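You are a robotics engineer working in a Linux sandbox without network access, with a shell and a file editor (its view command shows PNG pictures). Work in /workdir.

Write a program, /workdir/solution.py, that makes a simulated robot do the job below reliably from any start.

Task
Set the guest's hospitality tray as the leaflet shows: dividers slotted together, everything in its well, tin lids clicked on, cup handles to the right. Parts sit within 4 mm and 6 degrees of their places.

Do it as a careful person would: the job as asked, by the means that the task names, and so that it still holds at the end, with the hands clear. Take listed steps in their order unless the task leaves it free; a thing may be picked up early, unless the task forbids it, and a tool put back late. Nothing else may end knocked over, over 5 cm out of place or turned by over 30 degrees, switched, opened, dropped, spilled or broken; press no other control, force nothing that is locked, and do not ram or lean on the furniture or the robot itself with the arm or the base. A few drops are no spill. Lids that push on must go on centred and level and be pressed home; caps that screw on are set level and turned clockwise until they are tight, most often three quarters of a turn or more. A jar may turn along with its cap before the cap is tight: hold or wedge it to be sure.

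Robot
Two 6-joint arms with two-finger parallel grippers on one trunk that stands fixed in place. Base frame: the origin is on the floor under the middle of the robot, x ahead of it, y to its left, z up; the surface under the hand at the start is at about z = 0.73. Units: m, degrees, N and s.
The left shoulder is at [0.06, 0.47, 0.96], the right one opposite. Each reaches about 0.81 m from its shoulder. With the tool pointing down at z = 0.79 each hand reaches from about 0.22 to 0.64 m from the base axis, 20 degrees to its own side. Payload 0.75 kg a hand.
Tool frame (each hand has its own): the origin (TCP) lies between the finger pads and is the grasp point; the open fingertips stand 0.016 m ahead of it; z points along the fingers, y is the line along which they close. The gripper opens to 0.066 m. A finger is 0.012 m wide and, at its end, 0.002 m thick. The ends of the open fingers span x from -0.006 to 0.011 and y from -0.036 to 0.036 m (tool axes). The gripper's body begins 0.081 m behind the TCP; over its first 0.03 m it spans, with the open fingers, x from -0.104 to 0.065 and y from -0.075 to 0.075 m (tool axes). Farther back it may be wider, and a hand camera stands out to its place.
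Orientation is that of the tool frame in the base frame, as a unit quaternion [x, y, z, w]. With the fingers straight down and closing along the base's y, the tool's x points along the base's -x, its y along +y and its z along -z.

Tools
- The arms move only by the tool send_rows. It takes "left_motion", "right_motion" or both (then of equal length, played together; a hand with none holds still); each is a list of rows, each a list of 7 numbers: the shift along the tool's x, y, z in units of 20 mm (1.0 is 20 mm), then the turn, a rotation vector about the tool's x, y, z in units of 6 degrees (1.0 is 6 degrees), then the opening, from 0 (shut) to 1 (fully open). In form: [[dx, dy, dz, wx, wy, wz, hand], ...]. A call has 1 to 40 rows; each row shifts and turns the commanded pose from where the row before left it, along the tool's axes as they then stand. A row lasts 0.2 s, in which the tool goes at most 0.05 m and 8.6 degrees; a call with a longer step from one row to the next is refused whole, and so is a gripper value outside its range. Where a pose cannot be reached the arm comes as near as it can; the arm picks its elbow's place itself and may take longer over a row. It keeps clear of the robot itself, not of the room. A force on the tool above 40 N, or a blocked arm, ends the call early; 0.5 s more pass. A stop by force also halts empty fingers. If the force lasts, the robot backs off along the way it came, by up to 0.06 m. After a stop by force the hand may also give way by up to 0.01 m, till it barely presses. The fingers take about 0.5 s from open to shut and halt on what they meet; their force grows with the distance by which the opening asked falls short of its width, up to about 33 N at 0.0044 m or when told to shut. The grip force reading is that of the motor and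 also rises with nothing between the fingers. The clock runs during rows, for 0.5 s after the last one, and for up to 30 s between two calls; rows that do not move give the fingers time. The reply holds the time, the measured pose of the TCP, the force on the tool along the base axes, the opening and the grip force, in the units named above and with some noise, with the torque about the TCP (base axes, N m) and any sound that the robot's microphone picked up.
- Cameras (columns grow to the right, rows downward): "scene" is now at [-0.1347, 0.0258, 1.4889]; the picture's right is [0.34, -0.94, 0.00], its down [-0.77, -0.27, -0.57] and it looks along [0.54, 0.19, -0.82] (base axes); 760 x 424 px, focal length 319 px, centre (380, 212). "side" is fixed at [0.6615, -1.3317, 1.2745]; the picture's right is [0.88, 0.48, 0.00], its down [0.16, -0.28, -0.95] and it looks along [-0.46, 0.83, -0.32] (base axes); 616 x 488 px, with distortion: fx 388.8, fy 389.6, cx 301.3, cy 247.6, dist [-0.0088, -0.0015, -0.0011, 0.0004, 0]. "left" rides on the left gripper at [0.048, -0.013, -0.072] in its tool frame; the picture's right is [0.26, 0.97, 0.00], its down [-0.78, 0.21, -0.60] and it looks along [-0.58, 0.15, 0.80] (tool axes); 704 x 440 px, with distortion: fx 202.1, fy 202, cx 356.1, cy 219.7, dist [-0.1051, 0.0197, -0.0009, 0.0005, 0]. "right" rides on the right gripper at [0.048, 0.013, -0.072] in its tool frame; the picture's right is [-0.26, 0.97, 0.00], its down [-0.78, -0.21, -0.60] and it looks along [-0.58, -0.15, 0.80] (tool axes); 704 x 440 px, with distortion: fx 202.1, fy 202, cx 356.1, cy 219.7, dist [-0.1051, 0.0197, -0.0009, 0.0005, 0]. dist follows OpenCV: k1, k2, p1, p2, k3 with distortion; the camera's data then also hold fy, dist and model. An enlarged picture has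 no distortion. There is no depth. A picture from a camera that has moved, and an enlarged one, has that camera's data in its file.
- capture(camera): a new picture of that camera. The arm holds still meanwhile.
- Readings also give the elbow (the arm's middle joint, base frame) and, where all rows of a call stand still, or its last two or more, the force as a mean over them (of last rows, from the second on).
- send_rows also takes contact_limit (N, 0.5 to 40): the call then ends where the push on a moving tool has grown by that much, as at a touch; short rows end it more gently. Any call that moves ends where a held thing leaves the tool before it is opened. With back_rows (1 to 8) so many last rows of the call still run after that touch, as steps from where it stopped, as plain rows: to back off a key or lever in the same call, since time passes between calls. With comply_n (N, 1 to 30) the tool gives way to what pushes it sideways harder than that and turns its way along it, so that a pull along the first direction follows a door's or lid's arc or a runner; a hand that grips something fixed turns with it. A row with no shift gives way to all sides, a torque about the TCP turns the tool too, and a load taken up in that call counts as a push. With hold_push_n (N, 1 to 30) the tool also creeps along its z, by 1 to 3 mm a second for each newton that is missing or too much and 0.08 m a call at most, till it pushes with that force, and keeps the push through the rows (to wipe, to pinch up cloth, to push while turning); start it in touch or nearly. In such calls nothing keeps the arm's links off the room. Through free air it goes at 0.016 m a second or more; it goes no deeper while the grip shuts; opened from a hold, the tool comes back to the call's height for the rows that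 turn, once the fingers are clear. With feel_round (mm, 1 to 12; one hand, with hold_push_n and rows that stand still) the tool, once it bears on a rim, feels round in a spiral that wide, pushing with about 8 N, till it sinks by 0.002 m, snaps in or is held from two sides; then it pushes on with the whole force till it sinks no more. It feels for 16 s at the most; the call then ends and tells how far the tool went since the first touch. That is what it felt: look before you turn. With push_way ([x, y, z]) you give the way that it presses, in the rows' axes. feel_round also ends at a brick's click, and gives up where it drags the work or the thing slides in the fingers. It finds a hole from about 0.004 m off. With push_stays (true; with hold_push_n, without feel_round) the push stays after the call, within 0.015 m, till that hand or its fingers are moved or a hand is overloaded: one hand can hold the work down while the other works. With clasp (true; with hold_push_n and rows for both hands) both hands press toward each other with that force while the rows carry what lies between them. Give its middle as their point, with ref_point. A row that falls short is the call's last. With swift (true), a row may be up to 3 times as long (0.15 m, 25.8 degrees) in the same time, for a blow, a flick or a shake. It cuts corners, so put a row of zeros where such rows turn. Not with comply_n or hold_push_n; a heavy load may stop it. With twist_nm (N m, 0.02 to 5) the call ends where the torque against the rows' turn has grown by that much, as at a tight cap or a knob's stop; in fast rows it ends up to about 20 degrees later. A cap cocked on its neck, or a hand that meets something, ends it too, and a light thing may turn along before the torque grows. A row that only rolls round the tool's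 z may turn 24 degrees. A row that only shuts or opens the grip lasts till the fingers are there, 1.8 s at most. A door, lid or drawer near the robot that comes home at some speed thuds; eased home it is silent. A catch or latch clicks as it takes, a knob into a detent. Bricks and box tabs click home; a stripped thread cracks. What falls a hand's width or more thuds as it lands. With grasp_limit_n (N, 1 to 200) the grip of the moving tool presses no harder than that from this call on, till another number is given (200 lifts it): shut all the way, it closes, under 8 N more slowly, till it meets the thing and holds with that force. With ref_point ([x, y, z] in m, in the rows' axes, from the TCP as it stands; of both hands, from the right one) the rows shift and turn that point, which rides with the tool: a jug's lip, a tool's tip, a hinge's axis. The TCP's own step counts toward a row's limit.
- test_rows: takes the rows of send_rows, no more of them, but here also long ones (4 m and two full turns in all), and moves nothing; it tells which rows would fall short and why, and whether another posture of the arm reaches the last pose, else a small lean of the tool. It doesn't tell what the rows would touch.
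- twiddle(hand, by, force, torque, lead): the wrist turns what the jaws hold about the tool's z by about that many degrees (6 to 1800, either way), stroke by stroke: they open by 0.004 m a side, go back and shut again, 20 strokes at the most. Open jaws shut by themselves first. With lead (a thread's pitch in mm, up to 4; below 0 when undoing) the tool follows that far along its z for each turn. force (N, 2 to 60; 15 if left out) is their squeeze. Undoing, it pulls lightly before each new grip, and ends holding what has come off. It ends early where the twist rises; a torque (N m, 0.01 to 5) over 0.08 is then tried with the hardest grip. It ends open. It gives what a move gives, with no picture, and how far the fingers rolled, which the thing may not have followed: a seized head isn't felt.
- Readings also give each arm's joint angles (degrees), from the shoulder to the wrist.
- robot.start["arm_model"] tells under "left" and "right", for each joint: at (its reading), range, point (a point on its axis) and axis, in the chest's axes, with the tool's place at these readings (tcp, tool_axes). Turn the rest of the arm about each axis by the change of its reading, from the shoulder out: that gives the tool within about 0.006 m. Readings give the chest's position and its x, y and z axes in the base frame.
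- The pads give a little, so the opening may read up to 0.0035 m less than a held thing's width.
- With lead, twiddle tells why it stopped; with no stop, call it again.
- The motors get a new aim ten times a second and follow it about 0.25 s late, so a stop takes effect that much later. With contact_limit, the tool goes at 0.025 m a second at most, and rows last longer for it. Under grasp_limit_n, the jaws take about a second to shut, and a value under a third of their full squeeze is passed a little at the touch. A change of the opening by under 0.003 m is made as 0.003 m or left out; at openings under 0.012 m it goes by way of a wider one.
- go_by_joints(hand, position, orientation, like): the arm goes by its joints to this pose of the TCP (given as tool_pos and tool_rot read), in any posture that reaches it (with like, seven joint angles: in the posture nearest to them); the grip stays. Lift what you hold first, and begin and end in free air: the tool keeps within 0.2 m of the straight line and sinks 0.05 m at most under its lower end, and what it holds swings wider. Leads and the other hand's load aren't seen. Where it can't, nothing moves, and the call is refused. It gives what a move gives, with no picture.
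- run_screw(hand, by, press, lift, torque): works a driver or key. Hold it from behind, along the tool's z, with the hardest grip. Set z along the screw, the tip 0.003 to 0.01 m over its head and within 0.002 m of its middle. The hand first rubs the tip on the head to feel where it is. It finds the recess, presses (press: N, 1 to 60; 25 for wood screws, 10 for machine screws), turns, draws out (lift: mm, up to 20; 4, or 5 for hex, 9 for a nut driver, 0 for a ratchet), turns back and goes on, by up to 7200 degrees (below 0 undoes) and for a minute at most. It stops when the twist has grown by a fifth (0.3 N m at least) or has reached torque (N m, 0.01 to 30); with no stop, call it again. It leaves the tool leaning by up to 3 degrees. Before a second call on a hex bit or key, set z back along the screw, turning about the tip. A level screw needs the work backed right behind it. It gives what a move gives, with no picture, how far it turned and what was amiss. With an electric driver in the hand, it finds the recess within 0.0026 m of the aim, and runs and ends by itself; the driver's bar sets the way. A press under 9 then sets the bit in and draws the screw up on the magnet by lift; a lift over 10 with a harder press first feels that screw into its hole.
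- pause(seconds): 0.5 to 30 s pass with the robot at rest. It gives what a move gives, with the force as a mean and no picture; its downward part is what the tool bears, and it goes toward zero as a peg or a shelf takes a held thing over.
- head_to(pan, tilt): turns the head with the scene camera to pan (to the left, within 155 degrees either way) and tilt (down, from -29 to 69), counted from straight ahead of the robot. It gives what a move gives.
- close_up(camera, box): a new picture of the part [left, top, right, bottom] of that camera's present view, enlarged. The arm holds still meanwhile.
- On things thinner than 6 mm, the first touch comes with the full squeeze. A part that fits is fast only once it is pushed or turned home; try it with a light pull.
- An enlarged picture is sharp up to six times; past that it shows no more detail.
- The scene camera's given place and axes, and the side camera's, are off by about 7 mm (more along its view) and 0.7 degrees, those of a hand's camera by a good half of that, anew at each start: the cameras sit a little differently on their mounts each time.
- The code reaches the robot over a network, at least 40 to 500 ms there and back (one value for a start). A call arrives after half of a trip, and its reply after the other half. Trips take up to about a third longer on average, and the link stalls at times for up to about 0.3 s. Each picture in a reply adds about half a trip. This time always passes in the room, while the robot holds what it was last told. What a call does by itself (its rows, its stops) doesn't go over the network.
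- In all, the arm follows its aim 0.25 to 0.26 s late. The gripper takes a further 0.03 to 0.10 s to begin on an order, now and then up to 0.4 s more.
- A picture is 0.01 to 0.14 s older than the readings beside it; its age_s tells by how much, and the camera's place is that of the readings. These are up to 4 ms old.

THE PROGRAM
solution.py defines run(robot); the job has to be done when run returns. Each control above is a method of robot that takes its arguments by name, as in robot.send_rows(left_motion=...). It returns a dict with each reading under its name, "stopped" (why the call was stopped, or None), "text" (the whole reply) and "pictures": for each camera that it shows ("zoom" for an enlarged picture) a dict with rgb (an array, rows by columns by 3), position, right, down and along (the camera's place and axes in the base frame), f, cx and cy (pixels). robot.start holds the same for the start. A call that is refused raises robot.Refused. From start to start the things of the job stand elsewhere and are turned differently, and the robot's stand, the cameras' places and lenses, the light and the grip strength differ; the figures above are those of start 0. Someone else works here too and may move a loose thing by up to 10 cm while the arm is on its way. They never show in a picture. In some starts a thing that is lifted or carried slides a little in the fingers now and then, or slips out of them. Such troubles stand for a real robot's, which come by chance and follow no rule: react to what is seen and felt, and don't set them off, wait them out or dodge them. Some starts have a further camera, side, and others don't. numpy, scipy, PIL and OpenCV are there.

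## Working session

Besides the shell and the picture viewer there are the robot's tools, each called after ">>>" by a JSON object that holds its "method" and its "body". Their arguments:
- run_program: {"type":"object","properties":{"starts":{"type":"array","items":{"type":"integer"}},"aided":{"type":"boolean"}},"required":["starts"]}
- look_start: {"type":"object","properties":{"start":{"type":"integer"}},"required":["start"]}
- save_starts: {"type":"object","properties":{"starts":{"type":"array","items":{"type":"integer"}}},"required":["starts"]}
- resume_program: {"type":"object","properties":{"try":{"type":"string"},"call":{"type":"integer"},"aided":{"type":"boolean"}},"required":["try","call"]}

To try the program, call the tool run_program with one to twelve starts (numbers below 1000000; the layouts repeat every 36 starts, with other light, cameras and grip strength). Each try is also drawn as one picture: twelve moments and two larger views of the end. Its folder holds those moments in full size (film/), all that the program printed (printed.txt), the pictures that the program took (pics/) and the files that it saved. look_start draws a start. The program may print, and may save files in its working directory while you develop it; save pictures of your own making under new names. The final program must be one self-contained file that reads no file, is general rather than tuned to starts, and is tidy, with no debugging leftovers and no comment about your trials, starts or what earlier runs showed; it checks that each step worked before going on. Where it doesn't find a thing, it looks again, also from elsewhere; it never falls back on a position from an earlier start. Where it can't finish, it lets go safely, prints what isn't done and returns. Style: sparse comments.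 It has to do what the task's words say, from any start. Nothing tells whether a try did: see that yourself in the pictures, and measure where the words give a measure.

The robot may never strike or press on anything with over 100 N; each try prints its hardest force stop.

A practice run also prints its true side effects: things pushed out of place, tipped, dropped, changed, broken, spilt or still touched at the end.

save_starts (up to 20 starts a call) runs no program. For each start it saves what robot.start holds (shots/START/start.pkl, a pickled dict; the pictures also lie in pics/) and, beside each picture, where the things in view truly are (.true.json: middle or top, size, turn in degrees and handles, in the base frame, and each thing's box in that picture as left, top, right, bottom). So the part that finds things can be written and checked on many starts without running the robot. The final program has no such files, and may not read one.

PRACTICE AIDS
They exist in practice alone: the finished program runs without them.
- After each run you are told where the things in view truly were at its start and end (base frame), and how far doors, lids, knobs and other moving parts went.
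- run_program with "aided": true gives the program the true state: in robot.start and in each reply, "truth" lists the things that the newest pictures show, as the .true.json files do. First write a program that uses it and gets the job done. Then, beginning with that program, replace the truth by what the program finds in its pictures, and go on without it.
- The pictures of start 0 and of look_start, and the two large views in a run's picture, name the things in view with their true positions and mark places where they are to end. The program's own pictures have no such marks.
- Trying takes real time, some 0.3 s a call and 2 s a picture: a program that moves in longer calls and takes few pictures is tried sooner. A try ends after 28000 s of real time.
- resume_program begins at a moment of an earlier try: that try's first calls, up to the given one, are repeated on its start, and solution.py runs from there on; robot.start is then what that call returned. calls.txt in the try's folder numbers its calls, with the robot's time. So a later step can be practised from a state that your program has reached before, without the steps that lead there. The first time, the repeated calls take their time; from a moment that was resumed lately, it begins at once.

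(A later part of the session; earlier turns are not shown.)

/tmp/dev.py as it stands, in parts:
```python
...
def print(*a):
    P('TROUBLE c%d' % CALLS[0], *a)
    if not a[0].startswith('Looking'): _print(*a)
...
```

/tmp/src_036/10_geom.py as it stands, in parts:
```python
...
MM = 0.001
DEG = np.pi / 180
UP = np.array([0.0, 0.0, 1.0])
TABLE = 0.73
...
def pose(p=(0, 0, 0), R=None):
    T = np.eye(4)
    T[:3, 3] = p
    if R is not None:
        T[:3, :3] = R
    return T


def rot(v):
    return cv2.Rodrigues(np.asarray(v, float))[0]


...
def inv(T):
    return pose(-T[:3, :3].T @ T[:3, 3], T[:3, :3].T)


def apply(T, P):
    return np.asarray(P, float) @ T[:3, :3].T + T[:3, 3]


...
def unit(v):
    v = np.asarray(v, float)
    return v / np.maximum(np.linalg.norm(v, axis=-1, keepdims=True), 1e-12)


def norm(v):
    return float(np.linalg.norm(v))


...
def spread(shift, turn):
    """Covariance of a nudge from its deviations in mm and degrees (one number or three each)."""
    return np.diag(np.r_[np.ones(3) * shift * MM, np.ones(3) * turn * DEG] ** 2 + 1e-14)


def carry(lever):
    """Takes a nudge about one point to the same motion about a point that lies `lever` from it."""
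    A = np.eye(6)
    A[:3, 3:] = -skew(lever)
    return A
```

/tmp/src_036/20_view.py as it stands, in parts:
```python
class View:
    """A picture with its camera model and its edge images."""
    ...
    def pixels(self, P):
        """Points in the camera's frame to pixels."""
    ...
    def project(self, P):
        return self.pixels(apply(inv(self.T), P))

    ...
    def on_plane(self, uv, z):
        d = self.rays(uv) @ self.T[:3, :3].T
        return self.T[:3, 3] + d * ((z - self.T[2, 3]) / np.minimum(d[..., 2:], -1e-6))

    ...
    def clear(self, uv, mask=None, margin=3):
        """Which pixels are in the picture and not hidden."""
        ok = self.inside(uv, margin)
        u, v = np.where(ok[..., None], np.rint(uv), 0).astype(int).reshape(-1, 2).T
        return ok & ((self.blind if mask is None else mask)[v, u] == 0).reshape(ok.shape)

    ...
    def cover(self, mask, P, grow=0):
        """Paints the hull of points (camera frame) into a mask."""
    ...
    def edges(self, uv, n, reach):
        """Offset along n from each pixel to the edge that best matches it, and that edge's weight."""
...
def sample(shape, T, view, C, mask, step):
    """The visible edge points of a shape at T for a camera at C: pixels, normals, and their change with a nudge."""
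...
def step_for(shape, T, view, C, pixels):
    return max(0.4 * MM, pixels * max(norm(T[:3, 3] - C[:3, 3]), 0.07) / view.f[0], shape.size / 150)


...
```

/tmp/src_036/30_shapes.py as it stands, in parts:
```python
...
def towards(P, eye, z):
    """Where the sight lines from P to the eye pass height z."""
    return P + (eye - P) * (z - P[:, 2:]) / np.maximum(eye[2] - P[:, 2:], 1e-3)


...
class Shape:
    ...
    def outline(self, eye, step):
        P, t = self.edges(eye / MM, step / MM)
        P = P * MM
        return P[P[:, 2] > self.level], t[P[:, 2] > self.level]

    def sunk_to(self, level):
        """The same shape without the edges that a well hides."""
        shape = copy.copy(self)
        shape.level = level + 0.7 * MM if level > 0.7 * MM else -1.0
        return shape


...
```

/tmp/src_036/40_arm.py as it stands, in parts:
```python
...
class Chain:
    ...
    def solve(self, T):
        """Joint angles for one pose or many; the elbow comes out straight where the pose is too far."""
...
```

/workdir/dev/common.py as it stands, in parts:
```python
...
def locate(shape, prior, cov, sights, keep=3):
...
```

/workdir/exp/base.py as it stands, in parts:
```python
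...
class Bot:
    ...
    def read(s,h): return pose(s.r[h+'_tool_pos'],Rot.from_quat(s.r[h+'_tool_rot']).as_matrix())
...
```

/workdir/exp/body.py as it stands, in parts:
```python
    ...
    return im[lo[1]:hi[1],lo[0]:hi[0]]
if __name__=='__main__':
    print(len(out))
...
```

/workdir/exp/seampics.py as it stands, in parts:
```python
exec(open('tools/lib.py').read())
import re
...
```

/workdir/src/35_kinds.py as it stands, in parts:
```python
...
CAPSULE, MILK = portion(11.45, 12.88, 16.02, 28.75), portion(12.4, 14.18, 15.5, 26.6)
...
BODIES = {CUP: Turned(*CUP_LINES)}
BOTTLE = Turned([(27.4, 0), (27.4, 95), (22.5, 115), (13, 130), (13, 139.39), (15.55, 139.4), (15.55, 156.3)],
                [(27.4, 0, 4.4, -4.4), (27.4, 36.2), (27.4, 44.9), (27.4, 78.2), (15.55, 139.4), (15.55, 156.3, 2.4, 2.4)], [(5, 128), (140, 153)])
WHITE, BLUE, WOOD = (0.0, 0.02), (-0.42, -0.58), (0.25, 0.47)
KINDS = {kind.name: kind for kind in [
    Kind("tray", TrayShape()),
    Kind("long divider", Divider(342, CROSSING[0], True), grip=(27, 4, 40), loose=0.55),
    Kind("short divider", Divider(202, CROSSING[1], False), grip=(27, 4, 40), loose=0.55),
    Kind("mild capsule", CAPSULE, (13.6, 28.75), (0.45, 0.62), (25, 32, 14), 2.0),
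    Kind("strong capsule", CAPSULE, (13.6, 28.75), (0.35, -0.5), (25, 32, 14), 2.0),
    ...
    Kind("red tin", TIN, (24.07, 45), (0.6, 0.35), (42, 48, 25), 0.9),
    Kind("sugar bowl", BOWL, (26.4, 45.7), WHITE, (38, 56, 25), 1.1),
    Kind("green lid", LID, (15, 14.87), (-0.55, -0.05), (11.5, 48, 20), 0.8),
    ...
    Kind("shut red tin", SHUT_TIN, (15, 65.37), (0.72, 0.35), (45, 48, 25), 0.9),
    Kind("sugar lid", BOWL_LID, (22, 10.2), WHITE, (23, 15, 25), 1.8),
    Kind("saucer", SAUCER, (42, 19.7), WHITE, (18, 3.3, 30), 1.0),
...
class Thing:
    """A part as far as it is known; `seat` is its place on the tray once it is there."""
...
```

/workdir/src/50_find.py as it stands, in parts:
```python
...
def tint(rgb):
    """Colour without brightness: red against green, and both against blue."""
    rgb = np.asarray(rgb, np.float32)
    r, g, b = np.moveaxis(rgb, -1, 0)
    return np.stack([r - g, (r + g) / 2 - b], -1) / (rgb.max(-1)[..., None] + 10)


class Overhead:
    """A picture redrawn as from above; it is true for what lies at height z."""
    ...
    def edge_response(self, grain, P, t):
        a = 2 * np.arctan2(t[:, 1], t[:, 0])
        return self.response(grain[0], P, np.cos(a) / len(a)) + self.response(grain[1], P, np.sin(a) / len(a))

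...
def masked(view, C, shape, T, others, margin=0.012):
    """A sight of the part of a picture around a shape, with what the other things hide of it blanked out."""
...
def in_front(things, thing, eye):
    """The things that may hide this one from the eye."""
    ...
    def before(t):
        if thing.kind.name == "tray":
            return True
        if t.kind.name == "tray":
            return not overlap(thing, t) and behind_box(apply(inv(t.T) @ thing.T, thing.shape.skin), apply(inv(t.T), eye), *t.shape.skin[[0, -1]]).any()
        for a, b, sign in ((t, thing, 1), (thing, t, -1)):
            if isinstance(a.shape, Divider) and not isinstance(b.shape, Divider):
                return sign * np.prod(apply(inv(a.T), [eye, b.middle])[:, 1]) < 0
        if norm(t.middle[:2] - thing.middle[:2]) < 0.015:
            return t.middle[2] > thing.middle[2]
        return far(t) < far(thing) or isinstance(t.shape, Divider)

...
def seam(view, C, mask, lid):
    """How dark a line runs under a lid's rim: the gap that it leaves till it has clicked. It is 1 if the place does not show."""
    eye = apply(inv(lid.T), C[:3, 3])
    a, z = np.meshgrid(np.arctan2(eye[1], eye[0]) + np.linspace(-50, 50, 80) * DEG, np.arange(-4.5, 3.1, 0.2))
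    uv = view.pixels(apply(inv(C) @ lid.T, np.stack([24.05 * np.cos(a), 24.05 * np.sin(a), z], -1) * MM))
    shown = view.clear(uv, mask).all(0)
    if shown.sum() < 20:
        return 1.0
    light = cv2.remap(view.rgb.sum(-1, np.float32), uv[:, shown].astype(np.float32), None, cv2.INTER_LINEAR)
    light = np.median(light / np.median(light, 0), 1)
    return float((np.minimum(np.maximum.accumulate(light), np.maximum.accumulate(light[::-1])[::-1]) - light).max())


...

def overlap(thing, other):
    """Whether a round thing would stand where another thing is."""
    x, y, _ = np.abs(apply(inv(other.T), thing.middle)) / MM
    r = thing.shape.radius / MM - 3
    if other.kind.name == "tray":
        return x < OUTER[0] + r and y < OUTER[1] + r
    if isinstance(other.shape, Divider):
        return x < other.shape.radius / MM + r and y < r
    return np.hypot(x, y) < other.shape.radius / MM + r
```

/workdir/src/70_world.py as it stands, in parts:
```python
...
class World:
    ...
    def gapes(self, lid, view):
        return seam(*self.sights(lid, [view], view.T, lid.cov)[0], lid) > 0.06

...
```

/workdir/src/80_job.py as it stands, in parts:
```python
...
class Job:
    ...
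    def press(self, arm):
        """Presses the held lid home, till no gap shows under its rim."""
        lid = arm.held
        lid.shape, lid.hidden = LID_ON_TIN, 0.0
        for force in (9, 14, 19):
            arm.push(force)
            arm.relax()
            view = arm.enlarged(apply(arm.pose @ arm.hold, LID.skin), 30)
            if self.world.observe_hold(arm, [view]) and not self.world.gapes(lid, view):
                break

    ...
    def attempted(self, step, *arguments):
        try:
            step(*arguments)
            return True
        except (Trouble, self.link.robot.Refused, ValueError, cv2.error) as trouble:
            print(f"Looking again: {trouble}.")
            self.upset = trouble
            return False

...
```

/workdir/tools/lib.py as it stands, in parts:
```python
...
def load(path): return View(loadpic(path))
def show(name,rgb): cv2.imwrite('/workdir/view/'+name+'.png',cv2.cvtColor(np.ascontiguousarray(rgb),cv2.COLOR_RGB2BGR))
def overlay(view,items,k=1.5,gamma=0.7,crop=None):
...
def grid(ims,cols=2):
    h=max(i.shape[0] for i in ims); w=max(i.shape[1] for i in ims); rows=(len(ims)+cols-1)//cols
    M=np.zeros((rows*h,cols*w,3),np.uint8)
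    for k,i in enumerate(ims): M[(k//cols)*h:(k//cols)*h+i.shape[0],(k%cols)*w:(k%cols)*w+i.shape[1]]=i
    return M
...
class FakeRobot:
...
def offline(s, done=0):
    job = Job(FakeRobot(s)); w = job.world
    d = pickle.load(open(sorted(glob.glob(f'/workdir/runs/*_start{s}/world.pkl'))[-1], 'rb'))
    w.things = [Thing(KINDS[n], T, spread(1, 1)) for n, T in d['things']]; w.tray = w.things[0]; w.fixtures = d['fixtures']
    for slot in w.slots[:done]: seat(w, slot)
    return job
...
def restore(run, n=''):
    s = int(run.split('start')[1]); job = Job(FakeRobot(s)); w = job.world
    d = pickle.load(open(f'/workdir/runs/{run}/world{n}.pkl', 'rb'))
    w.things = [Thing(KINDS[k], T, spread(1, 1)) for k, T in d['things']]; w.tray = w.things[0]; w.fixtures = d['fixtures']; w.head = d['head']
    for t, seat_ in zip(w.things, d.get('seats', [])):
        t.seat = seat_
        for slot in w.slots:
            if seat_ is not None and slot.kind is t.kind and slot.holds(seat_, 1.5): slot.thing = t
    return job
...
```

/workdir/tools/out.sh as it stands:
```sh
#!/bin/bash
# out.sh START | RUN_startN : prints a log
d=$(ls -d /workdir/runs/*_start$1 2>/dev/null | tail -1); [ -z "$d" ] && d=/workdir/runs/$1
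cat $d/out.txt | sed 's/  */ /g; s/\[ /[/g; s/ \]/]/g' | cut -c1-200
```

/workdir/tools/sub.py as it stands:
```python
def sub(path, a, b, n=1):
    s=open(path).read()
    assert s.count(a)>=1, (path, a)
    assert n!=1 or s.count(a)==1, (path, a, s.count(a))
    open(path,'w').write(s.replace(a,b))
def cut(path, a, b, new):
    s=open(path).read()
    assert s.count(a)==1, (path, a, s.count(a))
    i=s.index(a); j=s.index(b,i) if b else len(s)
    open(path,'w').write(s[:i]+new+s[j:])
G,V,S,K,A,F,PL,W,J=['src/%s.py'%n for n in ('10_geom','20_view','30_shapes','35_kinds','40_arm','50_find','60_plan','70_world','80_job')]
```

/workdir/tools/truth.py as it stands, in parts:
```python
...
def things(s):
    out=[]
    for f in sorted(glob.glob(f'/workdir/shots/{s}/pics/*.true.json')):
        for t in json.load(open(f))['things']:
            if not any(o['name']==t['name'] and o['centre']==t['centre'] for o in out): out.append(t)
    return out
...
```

```bash
cd /workdir; for s in 1 7 16 33; do echo "== $s"; tools/out.sh 037_start$s | grep "SEAM\|BEFORE\|PLACED\|TROUBLE\|push c[0-9]* [19]\|^PUT" | cut -c1-75 | sed 's/ at \[.*//; s/Looking again: //' | head -34 | tr '\n' ';' ; echo; done
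```

```text
== 1
PUT c63 green tin [-13. 59.25 7.55]; PLACED c101 green tin [-0.74 1.09 -0.53 129.03] tilt 0.0 t 104;PUT c119 red tin [48. 59.25 7.55]; PLACED c148 red tin [-0.25 0.88 -0.81 138.82] tilt 0.2 t 146;PUT c172 green lid [-13. 59.25 58.05]; BEFORE; SEAM c195 0.505 angle 38 far 94; push c196 9; SEAM c198 0.019 angle 38 far 94; SEAM c206 0.107 angle 45 far 150; MISPLACED c206 green lid [-0.95 0.84 0.15 160.01] tilt 0.2 t 198; SEAM c213 0.135 angle 44 far 150; MISPLACED c213 green lid [-1.01 0.91 0.13 160.01] tilt 0.3 t 208;PUT c243 green lid [-13. 59.25 58.05]; BEFORE; SEAM c262 0.013 angle 23 far 103; push c263 9; SEAM c265 0.011 angle 22 far 103; SEAM c273 0.102 angle 45 far 150; MISPLACED c273 green lid [-1.37 0.45 -0.33 160.12] tilt 0.3 t 270; SEAM c279 0.135 angle 45 far 149; MISPLACED c279 green lid [-1.18 0.3 -0.18 160.12] tilt 0.3 t 275;PUT c301 green lid [-13. 59.25 58.05];TROUBLE c505 the green lid does not go in.;PUTBACK c533;TROUBLE c545 the green tin is not where it was.;TROUBLE c618 no green tin is to be seen.;TROUBLE c683 no green tin is to be seen.;TROUBLE c749 no green tin is to be seen.;TROUBLE c770 the red lid has been moved.;PUT c809 red lid [48. 59.25 58.05]; BEFORE; SEAM c838 0.476 angle 26 far 94; push c839 9;
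== 7
PUT c54 green tin [-13. 59.25 7.55]; PLACED c88 green tin [0.23 0.36 -1.83 138.78] tilt 0.3 t 113;PUT c108 red tin [48. 59.25 7.55]; PLACED c136 red tin [-0.91 1.12 -1.03 139.35] tilt 0.2 t 166;PUT c157 green lid [-13. 59.25 58.05]; BEFORE; SEAM c193 0.005 angle 34 far 108; push c194 9; SEAM c196 0.007 angle 34 far 108; SEAM c205 0.041 angle 42 far 154; PLACED c206 green lid [0.79 -1.1 0.11 110.82] tilt 0.2 t 244;PUT c226 red lid [48. 59.25 58.05]; BEFORE; SEAM c252 0.013 angle 30 far 109; push c253 9; SEAM c255 0.009 angle 31 far 106; SEAM c263 0.105 angle 46 far 150; MISPLACED c263 red lid [0.56 -0.71 0.56 131.55] tilt 0.8 t 309; SEAM c269 0.126 angle 45 far 150; MISPLACED c269 red lid [0.75 -0.63 0.56 131.55] tilt 0.8 t 315;PUT c288 red lid [48. 59.25 58.05]; BEFORE; SEAM c313 0.012 angle 27 far 108; push c314 9; SEAM c316 0.017 angle 25 far 108; SEAM c324 0.162 angle 45 far 149; MISPLACED c324 red lid [-0.04 0.16 1.6 130.95] tilt 0.6 t 372; SEAM c330 0.127 angle 44 far 151; MISPLACED c330 red lid [0.28 -0.23 0.73 130.95] tilt 0.6 t 378;PUT c353 red lid [48. 59.25 58.05]; BEFORE; SEAM c384 0.010 angle 28 far 109; push c385 9; SEAM c387 0.014 angle 28 far 109;
== 16
PUT c54 green tin [-13. 59.25 7.55]; PLACED c84 green tin [0.97 -0.4 -0.89 129.55] tilt 0.2 t 104;PUT c106 red tin [48. 59.25 7.55]; PLACED c138 red tin [0.54 0.04 -0.79 150.13] tilt 0.2 t 161;PUT c160 green lid [-13. 59.25 58.05]; BEFORE; SEAM c185 0.005 angle 14 far 109; push c186 9; SEAM c188 0.008 angle 14 far 109; SEAM c197 0.182 angle 45 far 149; MISPLACED c197 green lid [1.34 -0.62 0.36 129.67] tilt 0.4 t 224; SEAM c203 0.154 angle 44 far 149; MISPLACED c203 green lid [0.94 -0.77 0.72 129.67] tilt 0.3 t 230;PUT c224 green lid [-13. 59.25 58.05]; BEFORE; SEAM c253 0.002 angle 15 far 110; push c254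 9; SEAM c256 0.001 angle 14 far 109; SEAM c264 0.201 angle 45 far 150; MISPLACED c264 green lid [0.75 -1.18 0.5 100.1] tilt 0.3 t 291; SEAM c270 0.168 angle 44 far 150; MISPLACED c270 green lid [0.74 -1.19 0.56 100.1] tilt 0.3 t 296;PUT c292 green lid [-13. 59.25 58.05];TROUBLE c498 the green lid does not go in.;PUTBACK c523;TROUBLE c532 the green tin is out of reach.;TROUBLE c539 the green tin is out of reach.;TROUBLE c546 the green tin is out of reach.;TROUBLE c553 the green tin is out of reach.;TROUBLE c560 the green tin is out of reach.;TROUBLE c567 the green tin is out of reach.;TROUBLE c574 the green tin is out of reach.;TROUBLE c581 the green tin is out of reach.;PUT c609 red lid [48. 59.25 58.05];
== 33
PUT c53 green tin [-13. 59.25 7.55]; PLACED c91 green tin [-0.62 1.01 -0.61 99.85] tilt 0.0 t 105;PUT c112 red tin [48. 59.25 7.55]; PLACED c143 red tin [-0.16 0.68 -0.49 119.82] tilt 0.2 t 154;PUT c164 green lid [-13. 59.25 58.05]; BEFORE; SEAM c192 0.420 angle 54 far 98; push c193 9; SEAM c195 0.259 angle 52 far 98; push c196 14; SEAM c198 0.322 angle 53 far 98; push c199 19; SEAM c201 0.339 angle 59 far 98; SEAM c210 0.133 angle 46 far 190; MISPLACED c210 green lid [-0.57 -0.87 2.83 1.07] tilt 0.8 t 222; SEAM c228 0.119 angle 45 far 150; MISPLACED c228 green lid [-0.46 -1.23 1.88 1.08] tilt 0.9 t 253;PUT c252 green lid [-13. 59.25 58.05];TROUBLE c467 the green lid does not go in.;PUTBACK c487;TROUBLE c499 the left arm has met something.;TROUBLE c516 the green tin is not where it was.;TROUBLE c583 no green tin is to be seen.;TROUBLE c647 no green tin is to be seen.;TROUBLE c669 the red tin is not where it was.;TROUBLE c737 no red tin is to be seen.;TROUBLE c800 no red tin is to be seen.;TROUBLE c862 no red tin is to be seen.;TROUBLE c883 Not done: long divider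, short divider, strong capsule, strong ;
```

```bash
cd /workdir && cat > exp/seam.py <<'E'
exec(open('tools/lib.py').read())
def ld(p):
    rgb,f,c,dist,C,mask,T=pickle.load(open(p,'rb'))
    v=View(dict(rgb=rgb,f=f[0],fy=f[1],cx=c[0]+.5,cy=c[1]+.5,dist=dist,position=C[:3,3],right=C[:3,0],down=C[:3,1],along=C[:3,2]))
    return v,C,mask,T
def strip(p,z0=-12,z1=8):
    view,C,mask,T=ld(p)
    eye = apply(inv(T), C[:3, 3])
    a, z = np.meshgrid(np.arctan2(eye[1], eye[0]) + np.linspace(-50, 50, 200) * DEG, np.arange(z1, z0, -0.2))
    uv = view.pixels(apply(inv(C) @ T, np.stack([24.05 * np.cos(a), 24.05 * np.sin(a), z], -1) * MM))
    im=cv2.remap(view.rgb,uv.astype(np.float32),None,cv2.INTER_LINEAR).astype(float)
    im=np.clip(im/np.median(im.max(-1))*150,0,255).astype(np.uint8)
    im[[int(z1/0.2),int((z1+4.5)/0.2),int((z1-3)/0.2)],:6]=255
    cv2.putText(im,p.split('start')[1].replace('/seam',' ')[:-4],(8,12),0,0.4,(255,255,0))
    return np.pad(im,((0,3),(0,3),(0,0)))
if __name__=='__main__':
    ps=[p for s in (1,7,16,33,20,25,30,11) for p in sorted(glob.glob(f'runs/037_start{s}/seam*.pkl'),key=lambda p:int(p.split('seam')[1][:-4]))[:7]]
    show('a',grid([strip(p) for p in ps],7))
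E
python exp/seam.py
```

```text
(no output)
```

View /workdir/view/a.png

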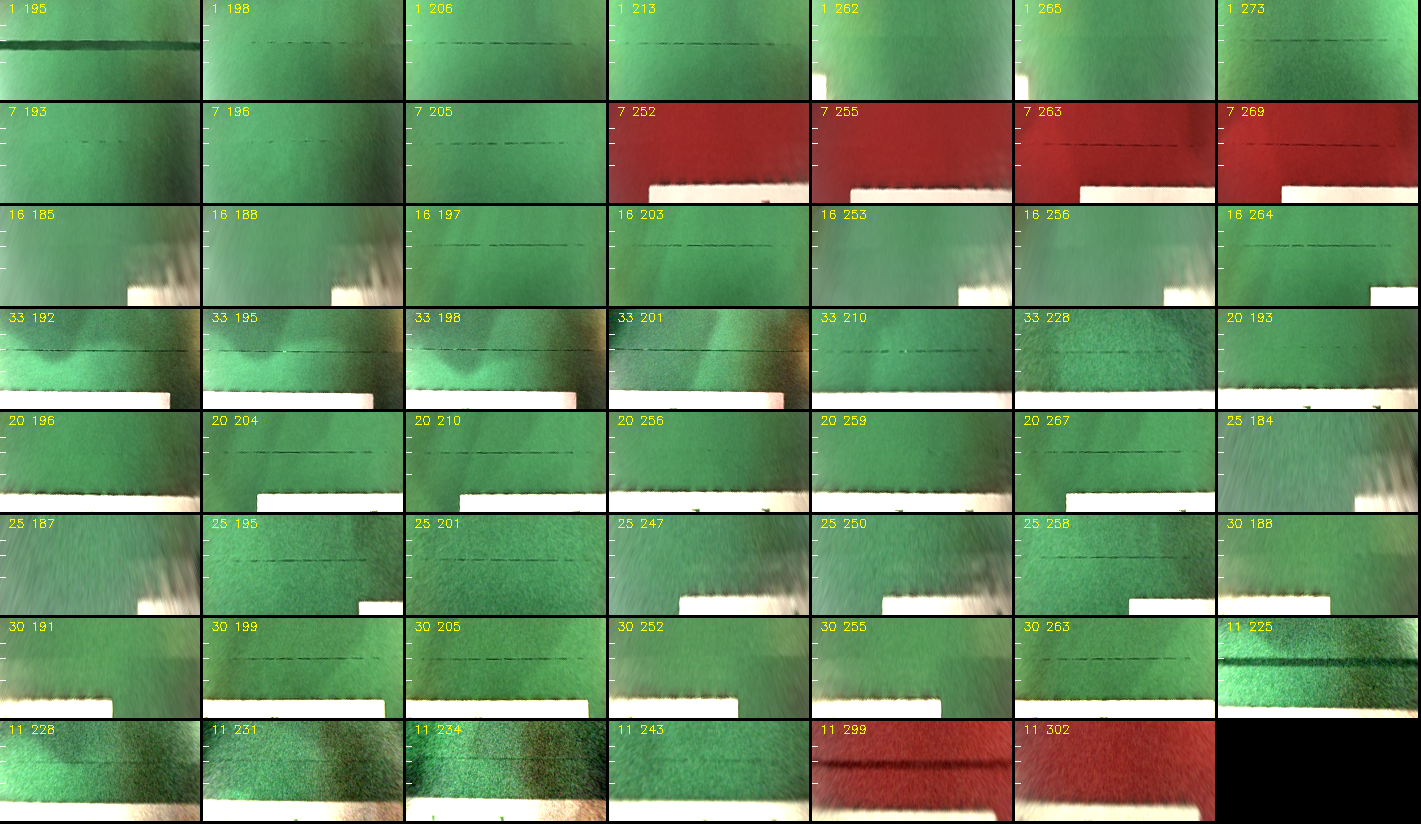

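```bash
cd /workdir && python - <<'E'
exec(open('tools/sub.py').read())
sub(F,'''    light = np.median(light / np.median(light, 0), 1)
''','''    light = np.lib.stride_tricks.sliding_window_view(np.median(light / np.median(light, 0), 1), 5).max(1)
''')
sub(F,'''"""How dark a line runs under''','''"""How dark a band runs under''')
E
cat > /tmp/s.py <<'E'
__name__='x'
exec(open('exp/seam.py').read())
R=[]
for p in glob.glob('runs/037_start*/seam*.pkl'):
    v,C,mask,T=ld(p); eye=apply(inv(T),C[:3,3])
    R.append((seam(v,C,mask,Thing(KINDS['red lid'],T,None)),np.degrees(np.arctan2(np.hypot(*eye[:2])-0.024,eye[2])),p))
R.sort(reverse=True); print(len(R)); print([(round(a,3),round(b)) for a,b,p in R[:28]])
show('a',grid([strip(p) for a,b,p in R[:21]],7))
E
python /tmp/s.py
```

```text
215
[(0.575, 47), (0.449, 38), (0.441, 26), (0.422, 29), (0.092, 65), (0.042, 65), (0.035, 64), (0.032, 64), (0.028, 28), (0.027, 60), (0.026, 55), (0.021, 51), (0.02, 59), (0.02, 23), (0.019, 45), (0.019, 59), (0.019, 29), (0.019, 60), (0.018, 46), (0.018, 58), (0.017, 32), (0.017, 57), (0.017, 33), (0.017, 60), (0.016, 55), (0.015, 32), (0.015, 46), (0.015, 32)]
```

View /workdir/view/a.png

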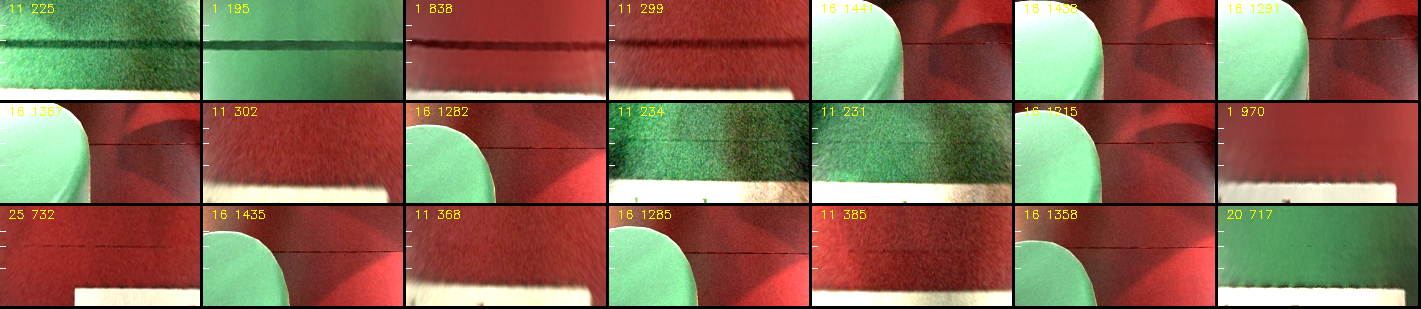

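```bash
cd /workdir && python - <<'E'
exec(open('tools/sub.py').read())
sub(W,"lid) > 0.06","lid) > 0.13")
sub(J,"        for force in (9, 14, 19):\n","        for force in (9, 14, 19)[self.tries > 1:]:\n")
sub(F,'''        if norm(t.middle[:2] - thing.middle[:2]) < 0.015:
''','''        if norm(t.middle[:2] - thing.middle[:2]) < max(t.shape.radius, thing.shape.radius) and not isinstance(t.shape, Divider):
''')
sub(F,'''def overlap(thing, other):''','''def unexplained(view, things):
    """The picture with the edges of the known things marked as blind."""
    rest = copy.copy(view)
    rest.blind = view.blind.copy()
    for thing in things:
        part, C, mask = masked(view, view.T, thing.shape, thing.T, in_front(things, thing, view.T[:3, 3]))
        for uv in sample(thing.shape.sunk_to(thing.hidden), thing.T, part, C, mask, 0.8 * MM)[0] + view.c - part.c:
            cv2.circle(rest.blind, np.rint(uv).astype(int), 2, 1, -1)
    return rest


def resting(shape, axis, x, y, z):
    """The pose of a shape with this axis whose middle is over (x, y) and whose lowest point is at height z."""
    R = rot(unit(np.cross(UP, axis)) * np.arccos(axis[2]))
    return pose((x - axis[0] * shape.height / 2, y - axis[1] * shape.height / 2, z - (shape.skin @ R[2]).min()), R)


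def find_fallen(view, kind, things, x, y):
    """The best rating and pose for a round thing that lies any way up within 0.1 m of (x, y), also on top of others."""
    shape, eye, level = BODIES.get(kind.shape, kind.shape), view.T[:3, 3], TABLE + 0.03
    top = Overhead(view, level, max(1.3 * MM, shape.size / 45), np.array([x, y]) + np.array([[-1], [1]]) * (0.11 + shape.size / 2))
    grain = [cv2.GaussianBlur(layer, (0, 0), 0.9) for layer in top.grain()]
    i = np.arange(int(np.clip(40000 * shape.size ** 2, 150, 700))) + 0.5
    z = 1 - 2 * i / len(i)
    axes = np.c_[np.sqrt(1 - z * z) * np.cos(2.4 * i), np.sqrt(1 - z * z) * np.sin(2.4 * i), z]
    peaks = []
    for axis in axes:
        T = resting(shape, axis, x, y, TABLE + 0.012)
        P, t = shape.outline(apply(inv(T), eye), top.cell)
        flat_P, ahead, middle = (towards(apply(T, Q), eye, level) for Q in (P, P + 1e-4 * t, [(0, 0, shape.height / 2)]))
        score = top.edge_response(grain, flat_P - middle, ahead - flat_P) * len(P) ** 0.25
        peaks += [(score[tuple(np.rint((np.array(p[:2]) - top.origin) / top.cell).astype(int))], T, np.r_[p[:2] - middle[0, :2], 0])
                  for p in top.peaks(lambda _: score, [0], 2, 0.015, 0)]
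    tried, best = [], (0.0, None)
    for _, T, shift in sorted(peaks, key=lambda peak: -peak[0]):
        trial = Thing(kind, pose(shift * (eye[2] - T[2, 3]) / (eye[2] - level)) @ T, None, shape)
        if len(tried) < 24 and not any(norm(trial.middle - t.middle) < 0.008 and trial.T[:3, 2] @ t.T[:3, 2] > 0.95 for t in tried):
            tried.append(trial)
            sight, way = masked(view, view.T, shape, trial.T, in_front(things, trial, eye)), unit(trial.middle - eye)
            about_middle = carry(trial.T[:3, 3] - trial.middle)
            cov = about_middle @ (spread(1.5, 6) + block_diag(np.outer(way, way) * 0.012 ** 2, np.zeros((3, 3)))) @ about_middle.T
            fit = locate(shape, trial.T, cov, [sight], 2)
            whole = len(shape.outline(apply(inv(fit.T), eye), step_for(shape, fit.T, view, view.T, 3))[0])
            rating = fit.count / (0.65 * fit.shown + 0.35 * whole) * min(1, whole / 60) * min(1, coloured(kind, fit.T, *sight))
            if rating > best[0] and apply(fit.T, shape.skin)[:, 2].min() > TABLE - 0.015:
                best = rating, fit.T
    return best


def coloured(kind, T, view, C, mask):
    """How much of a thing's picture has its colour, against what is to be expected at least."""
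    inside = np.zeros_like(mask)
    view.cover(inside, apply(inv(C) @ T, BODIES.get(kind.shape, kind.shape).skin))
    rgb = view.rgb[(inside > 0) & (mask == 0)]
    if len(rgb) < 50:
        return 0.0
    white = (np.linalg.norm(tint(rgb) - WHITE, axis=1) < 0.15) & (rgb.min(1) > 0.55 * np.percentile(view.rgb, 90))
    own = np.linalg.norm(tint(rgb) - kind.colour, axis=1) < 0.25
    return (white if kind.colour == WHITE else own | white if kind.shape is MILK else own).mean() / (0.1 if kind.shape is BOTTLE else 0.4 if kind.shape.height > 0.05 else 0.65)


def overlap(thing, other):''')
E
cat > exp/fallen.py <<'E'
exec(open('tools/lib.py').read())
import time
def case(run,n):
    v=View(pickle.load(open(f'runs/{run}/pano{n}.pkl','rb'))); d=pickle.load(open(f'runs/{run}/world{n}.pkl','rb')); v.T=d['head']
    job=Job(FakeRobot(int(run.split('start')[1]))); w=job.world
    w.things=[Thing(KINDS[k],T,spread(1,1)) for k,T in d['things']]; w.tray=w.things[0]; w.fixtures=d['fixtures']; w.head=d['head']
    for t,s in zip(w.things,d['seats']):
        t.seat=s
        for slot in w.slots:
            if s is not None and slot.kind.shape is t.kind.shape and norm((s-slot.seat)[:3,3])<0.01: t.hidden=slot.hides
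    return v,w
def draw(v,shape,T,label,half=110):
    c=v.project(apply(T,(0,0,shape.height/2))).astype(int).clip(half,(v.w-half,v.h-half))
    part=v.part(apply(inv(v.T),[v.on_plane(c+d,TABLE) for d in (-half,half)]),0)
    im=overlay(part,[(shape,T,v.T,None)],k=1.5); cv2.putText(im,label,(4,14),0,0.45,(255,255,0)); return im
if __name__=='__main__':
    ims=[]
    for run,n,name,drop,xy in (('036_start43',1522,'cup',None,(0.36,0.15)),('036_start42',1336,'saucer',None,(0.3,0.2)),('036_start45',1001,'saucer',None,(0.3,0.1)),
        ('036_start43',1522,'saucer',1,(0.36,0.15)),('036_start42',1336,'cup',None,(0.35,0.0)),('036_start42',1336,'milk',None,(0.35,0.0)),('036_start42',1336,'green lid',None,(0.35,0.0)),('036_start42',1336,'sugar lid',None,(0.35,0.0)),('036_start42',1336,'bottle',None,(0.35,0.0)),('036_start42',1336,'mild capsule',None,(0.35,-0.1)),('036_start42',1336,'sugar bowl',None,(0.35,0.0)),('036_start42',1336,'red tin',None,(0.35,0.0))):
        v,w=case(run,n); kind=KINDS[name]
        if drop: w.things.remove(max((t for t in w.things if t.kind is kind),key=lambda t:t.T[1,3]))
        t0=time.time(); rest=unexplained(v,w.things); t1=time.time()
        r,T=find_fallen(rest,kind,w.things,*xy)
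        print(run,name,'%.2f'%r,None if T is None else (T[:3,3]*1000).round(), None if T is None else round(np.degrees(np.arccos(T[2,2]))),'%.1f %.1f s'%(t1-t0,time.time()-t1))
        if T is not None: ims.append(draw(v,BODIES.get(kind.shape,kind.shape),T,'%s %.2f'%(name,r)))
    show('a',grid(ims,4))
E
python exp/fallen.py
```

```text
036_start43 cup 0.86 [444. 116. 753.] 10 0.1 1.3 s
036_start42 saucer 0.88 [313. 179. 735.] 9 0.1 2.6 s
036_start45 saucer 0.83 [299.  64. 746.] 11 0.1 2.5 s
036_start43 saucer 0.71 [416.  90. 781.] 171 0.1 2.4 s
036_start42 cup 0.62 [226.  16. 755.] 64 0.1 1.3 s
036_start42 milk 0.67 [247. 105. 756.] 61 0.1 1.2 s
036_start42 green lid 0.07 [469. -32. 769.] 103 0.1 0.9 s
036_start42 sugar lid 0.63 [279.  77. 767.] 119 0.1 1.1 s
036_start42 bottle 0.06 [291.  13. 826.] 119 0.1 3.1 s
036_start42 mild capsule 0.07 [409. -98. 755.] 80 0.1 1.0 s
036_start42 sugar bowl 0.69 [224.  -6. 757.] 65 0.1 1.3 s
036_start42 red tin 0.36 [440. -89. 808.] 167 0.1 1.4 s
```

View /workdir/view/a.png

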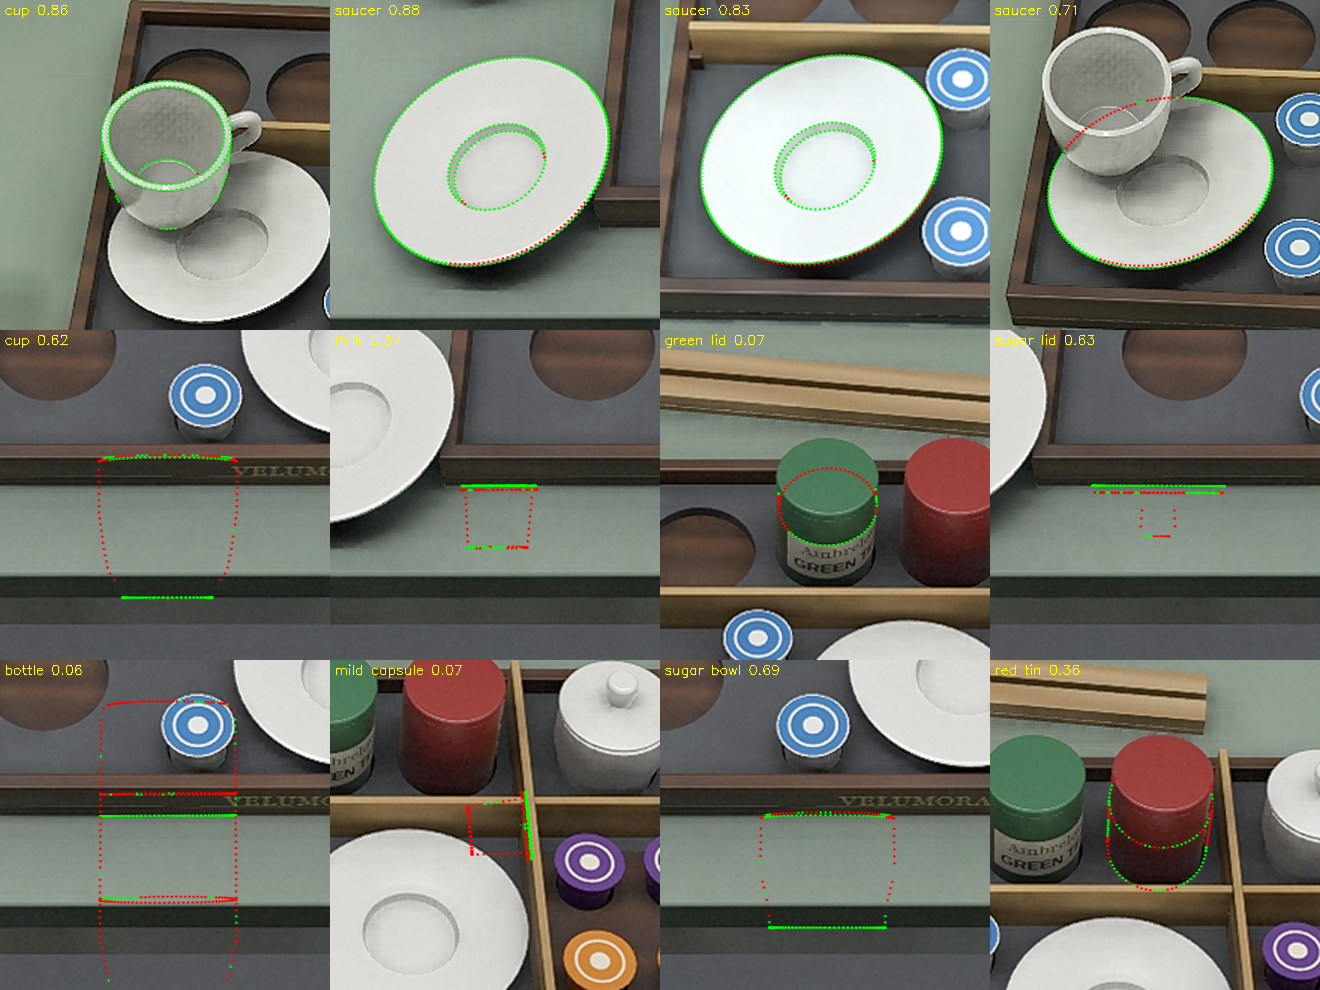

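```bash
cd /workdir && python - <<'E'
exec(open('tools/sub.py').read())
sub(F,'''    z = 1 - 2 * i / len(i)
''','''    z = 1 - 1.45 * i / len(i)
''')
sub(F,'''that lies any way up within''','''that leans or lies on its side within''')
sub(F,'''        score = top.edge_response(grain, flat_P - middle, ahead - flat_P) * len(P) ** 0.25
''','''        way = ahead - flat_P
        halves = np.abs(way @ axis) > np.abs(np.cross(way, axis)[:, 2])
        score = sum(np.sqrt(top.edge_response(grain, (flat_P - middle)[half], way[half]).clip(0)) for half in (halves, ~halves) if half.any())
''')
cut(F,'''            fit = locate(shape, trial.T, cov, [sight], 2)''','''def coloured''','''            T = locate(shape, trial.T, cov, [sight], 2).T
            rating = all_round(shape, T, *sight) * min(1, coloured(kind, T, *sight))
            if rating > best[0] and apply(T, shape.skin)[:, 2].min() > TABLE - 0.015:
                best = rating, T
    return best


def all_round(shape, T, view, C, mask):
    """How much of a shape's outline a picture shows, among the edges of the direction that shows worst."""
    uv, n, _ = sample(shape, T, view, C, np.zeros_like(mask), 0.8 * MM)
    if len(uv) < 60:
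        return 0.0
    offset, weight = view.edges(uv, n, 2)
    shown = view.clear(uv, mask)
    found, due = ((n.T * w) @ n for w in (shown & (weight > 0) & (np.abs(offset) < 1), 0.35 + 0.65 * shown))
    return np.linalg.eigvals(np.linalg.solve(due + np.eye(2), found)).real.min()


''')
E
python exp/fallen.py
```

```text
036_start43 cup 0.80 [446. 115. 751.] 10 0.1 1.8 s
036_start42 saucer 0.95 [312. 179. 736.] 9 0.1 3.4 s
036_start45 saucer 0.78 [299.  64. 746.] 11 0.1 3.6 s
036_start43 saucer 0.54 [413.  86. 742.] 7 0.1 3.3 s
036_start42 cup 0.20 [366. -61. 779.] 97 0.1 1.7 s
036_start42 milk 0.29 [363. 108. 765.] 106 0.1 1.5 s
036_start42 green lid 0.04 [468. -31. 768.] 101 0.1 1.2 s
036_start42 sugar lid 0.34 [370.  93. 766.] 90 0.1 1.6 s
036_start42 bottle 0.00 None None 0.1 4.2 s
036_start42 mild capsule 0.12 [ 328. -152.  745.] 11 0.1 1.4 s
036_start42 sugar bowl 0.30 [343. -80. 763.] 85 0.1 1.8 s
036_start42 red tin 0.21 [481. -98. 747.] 8 0.1 1.8 s
```

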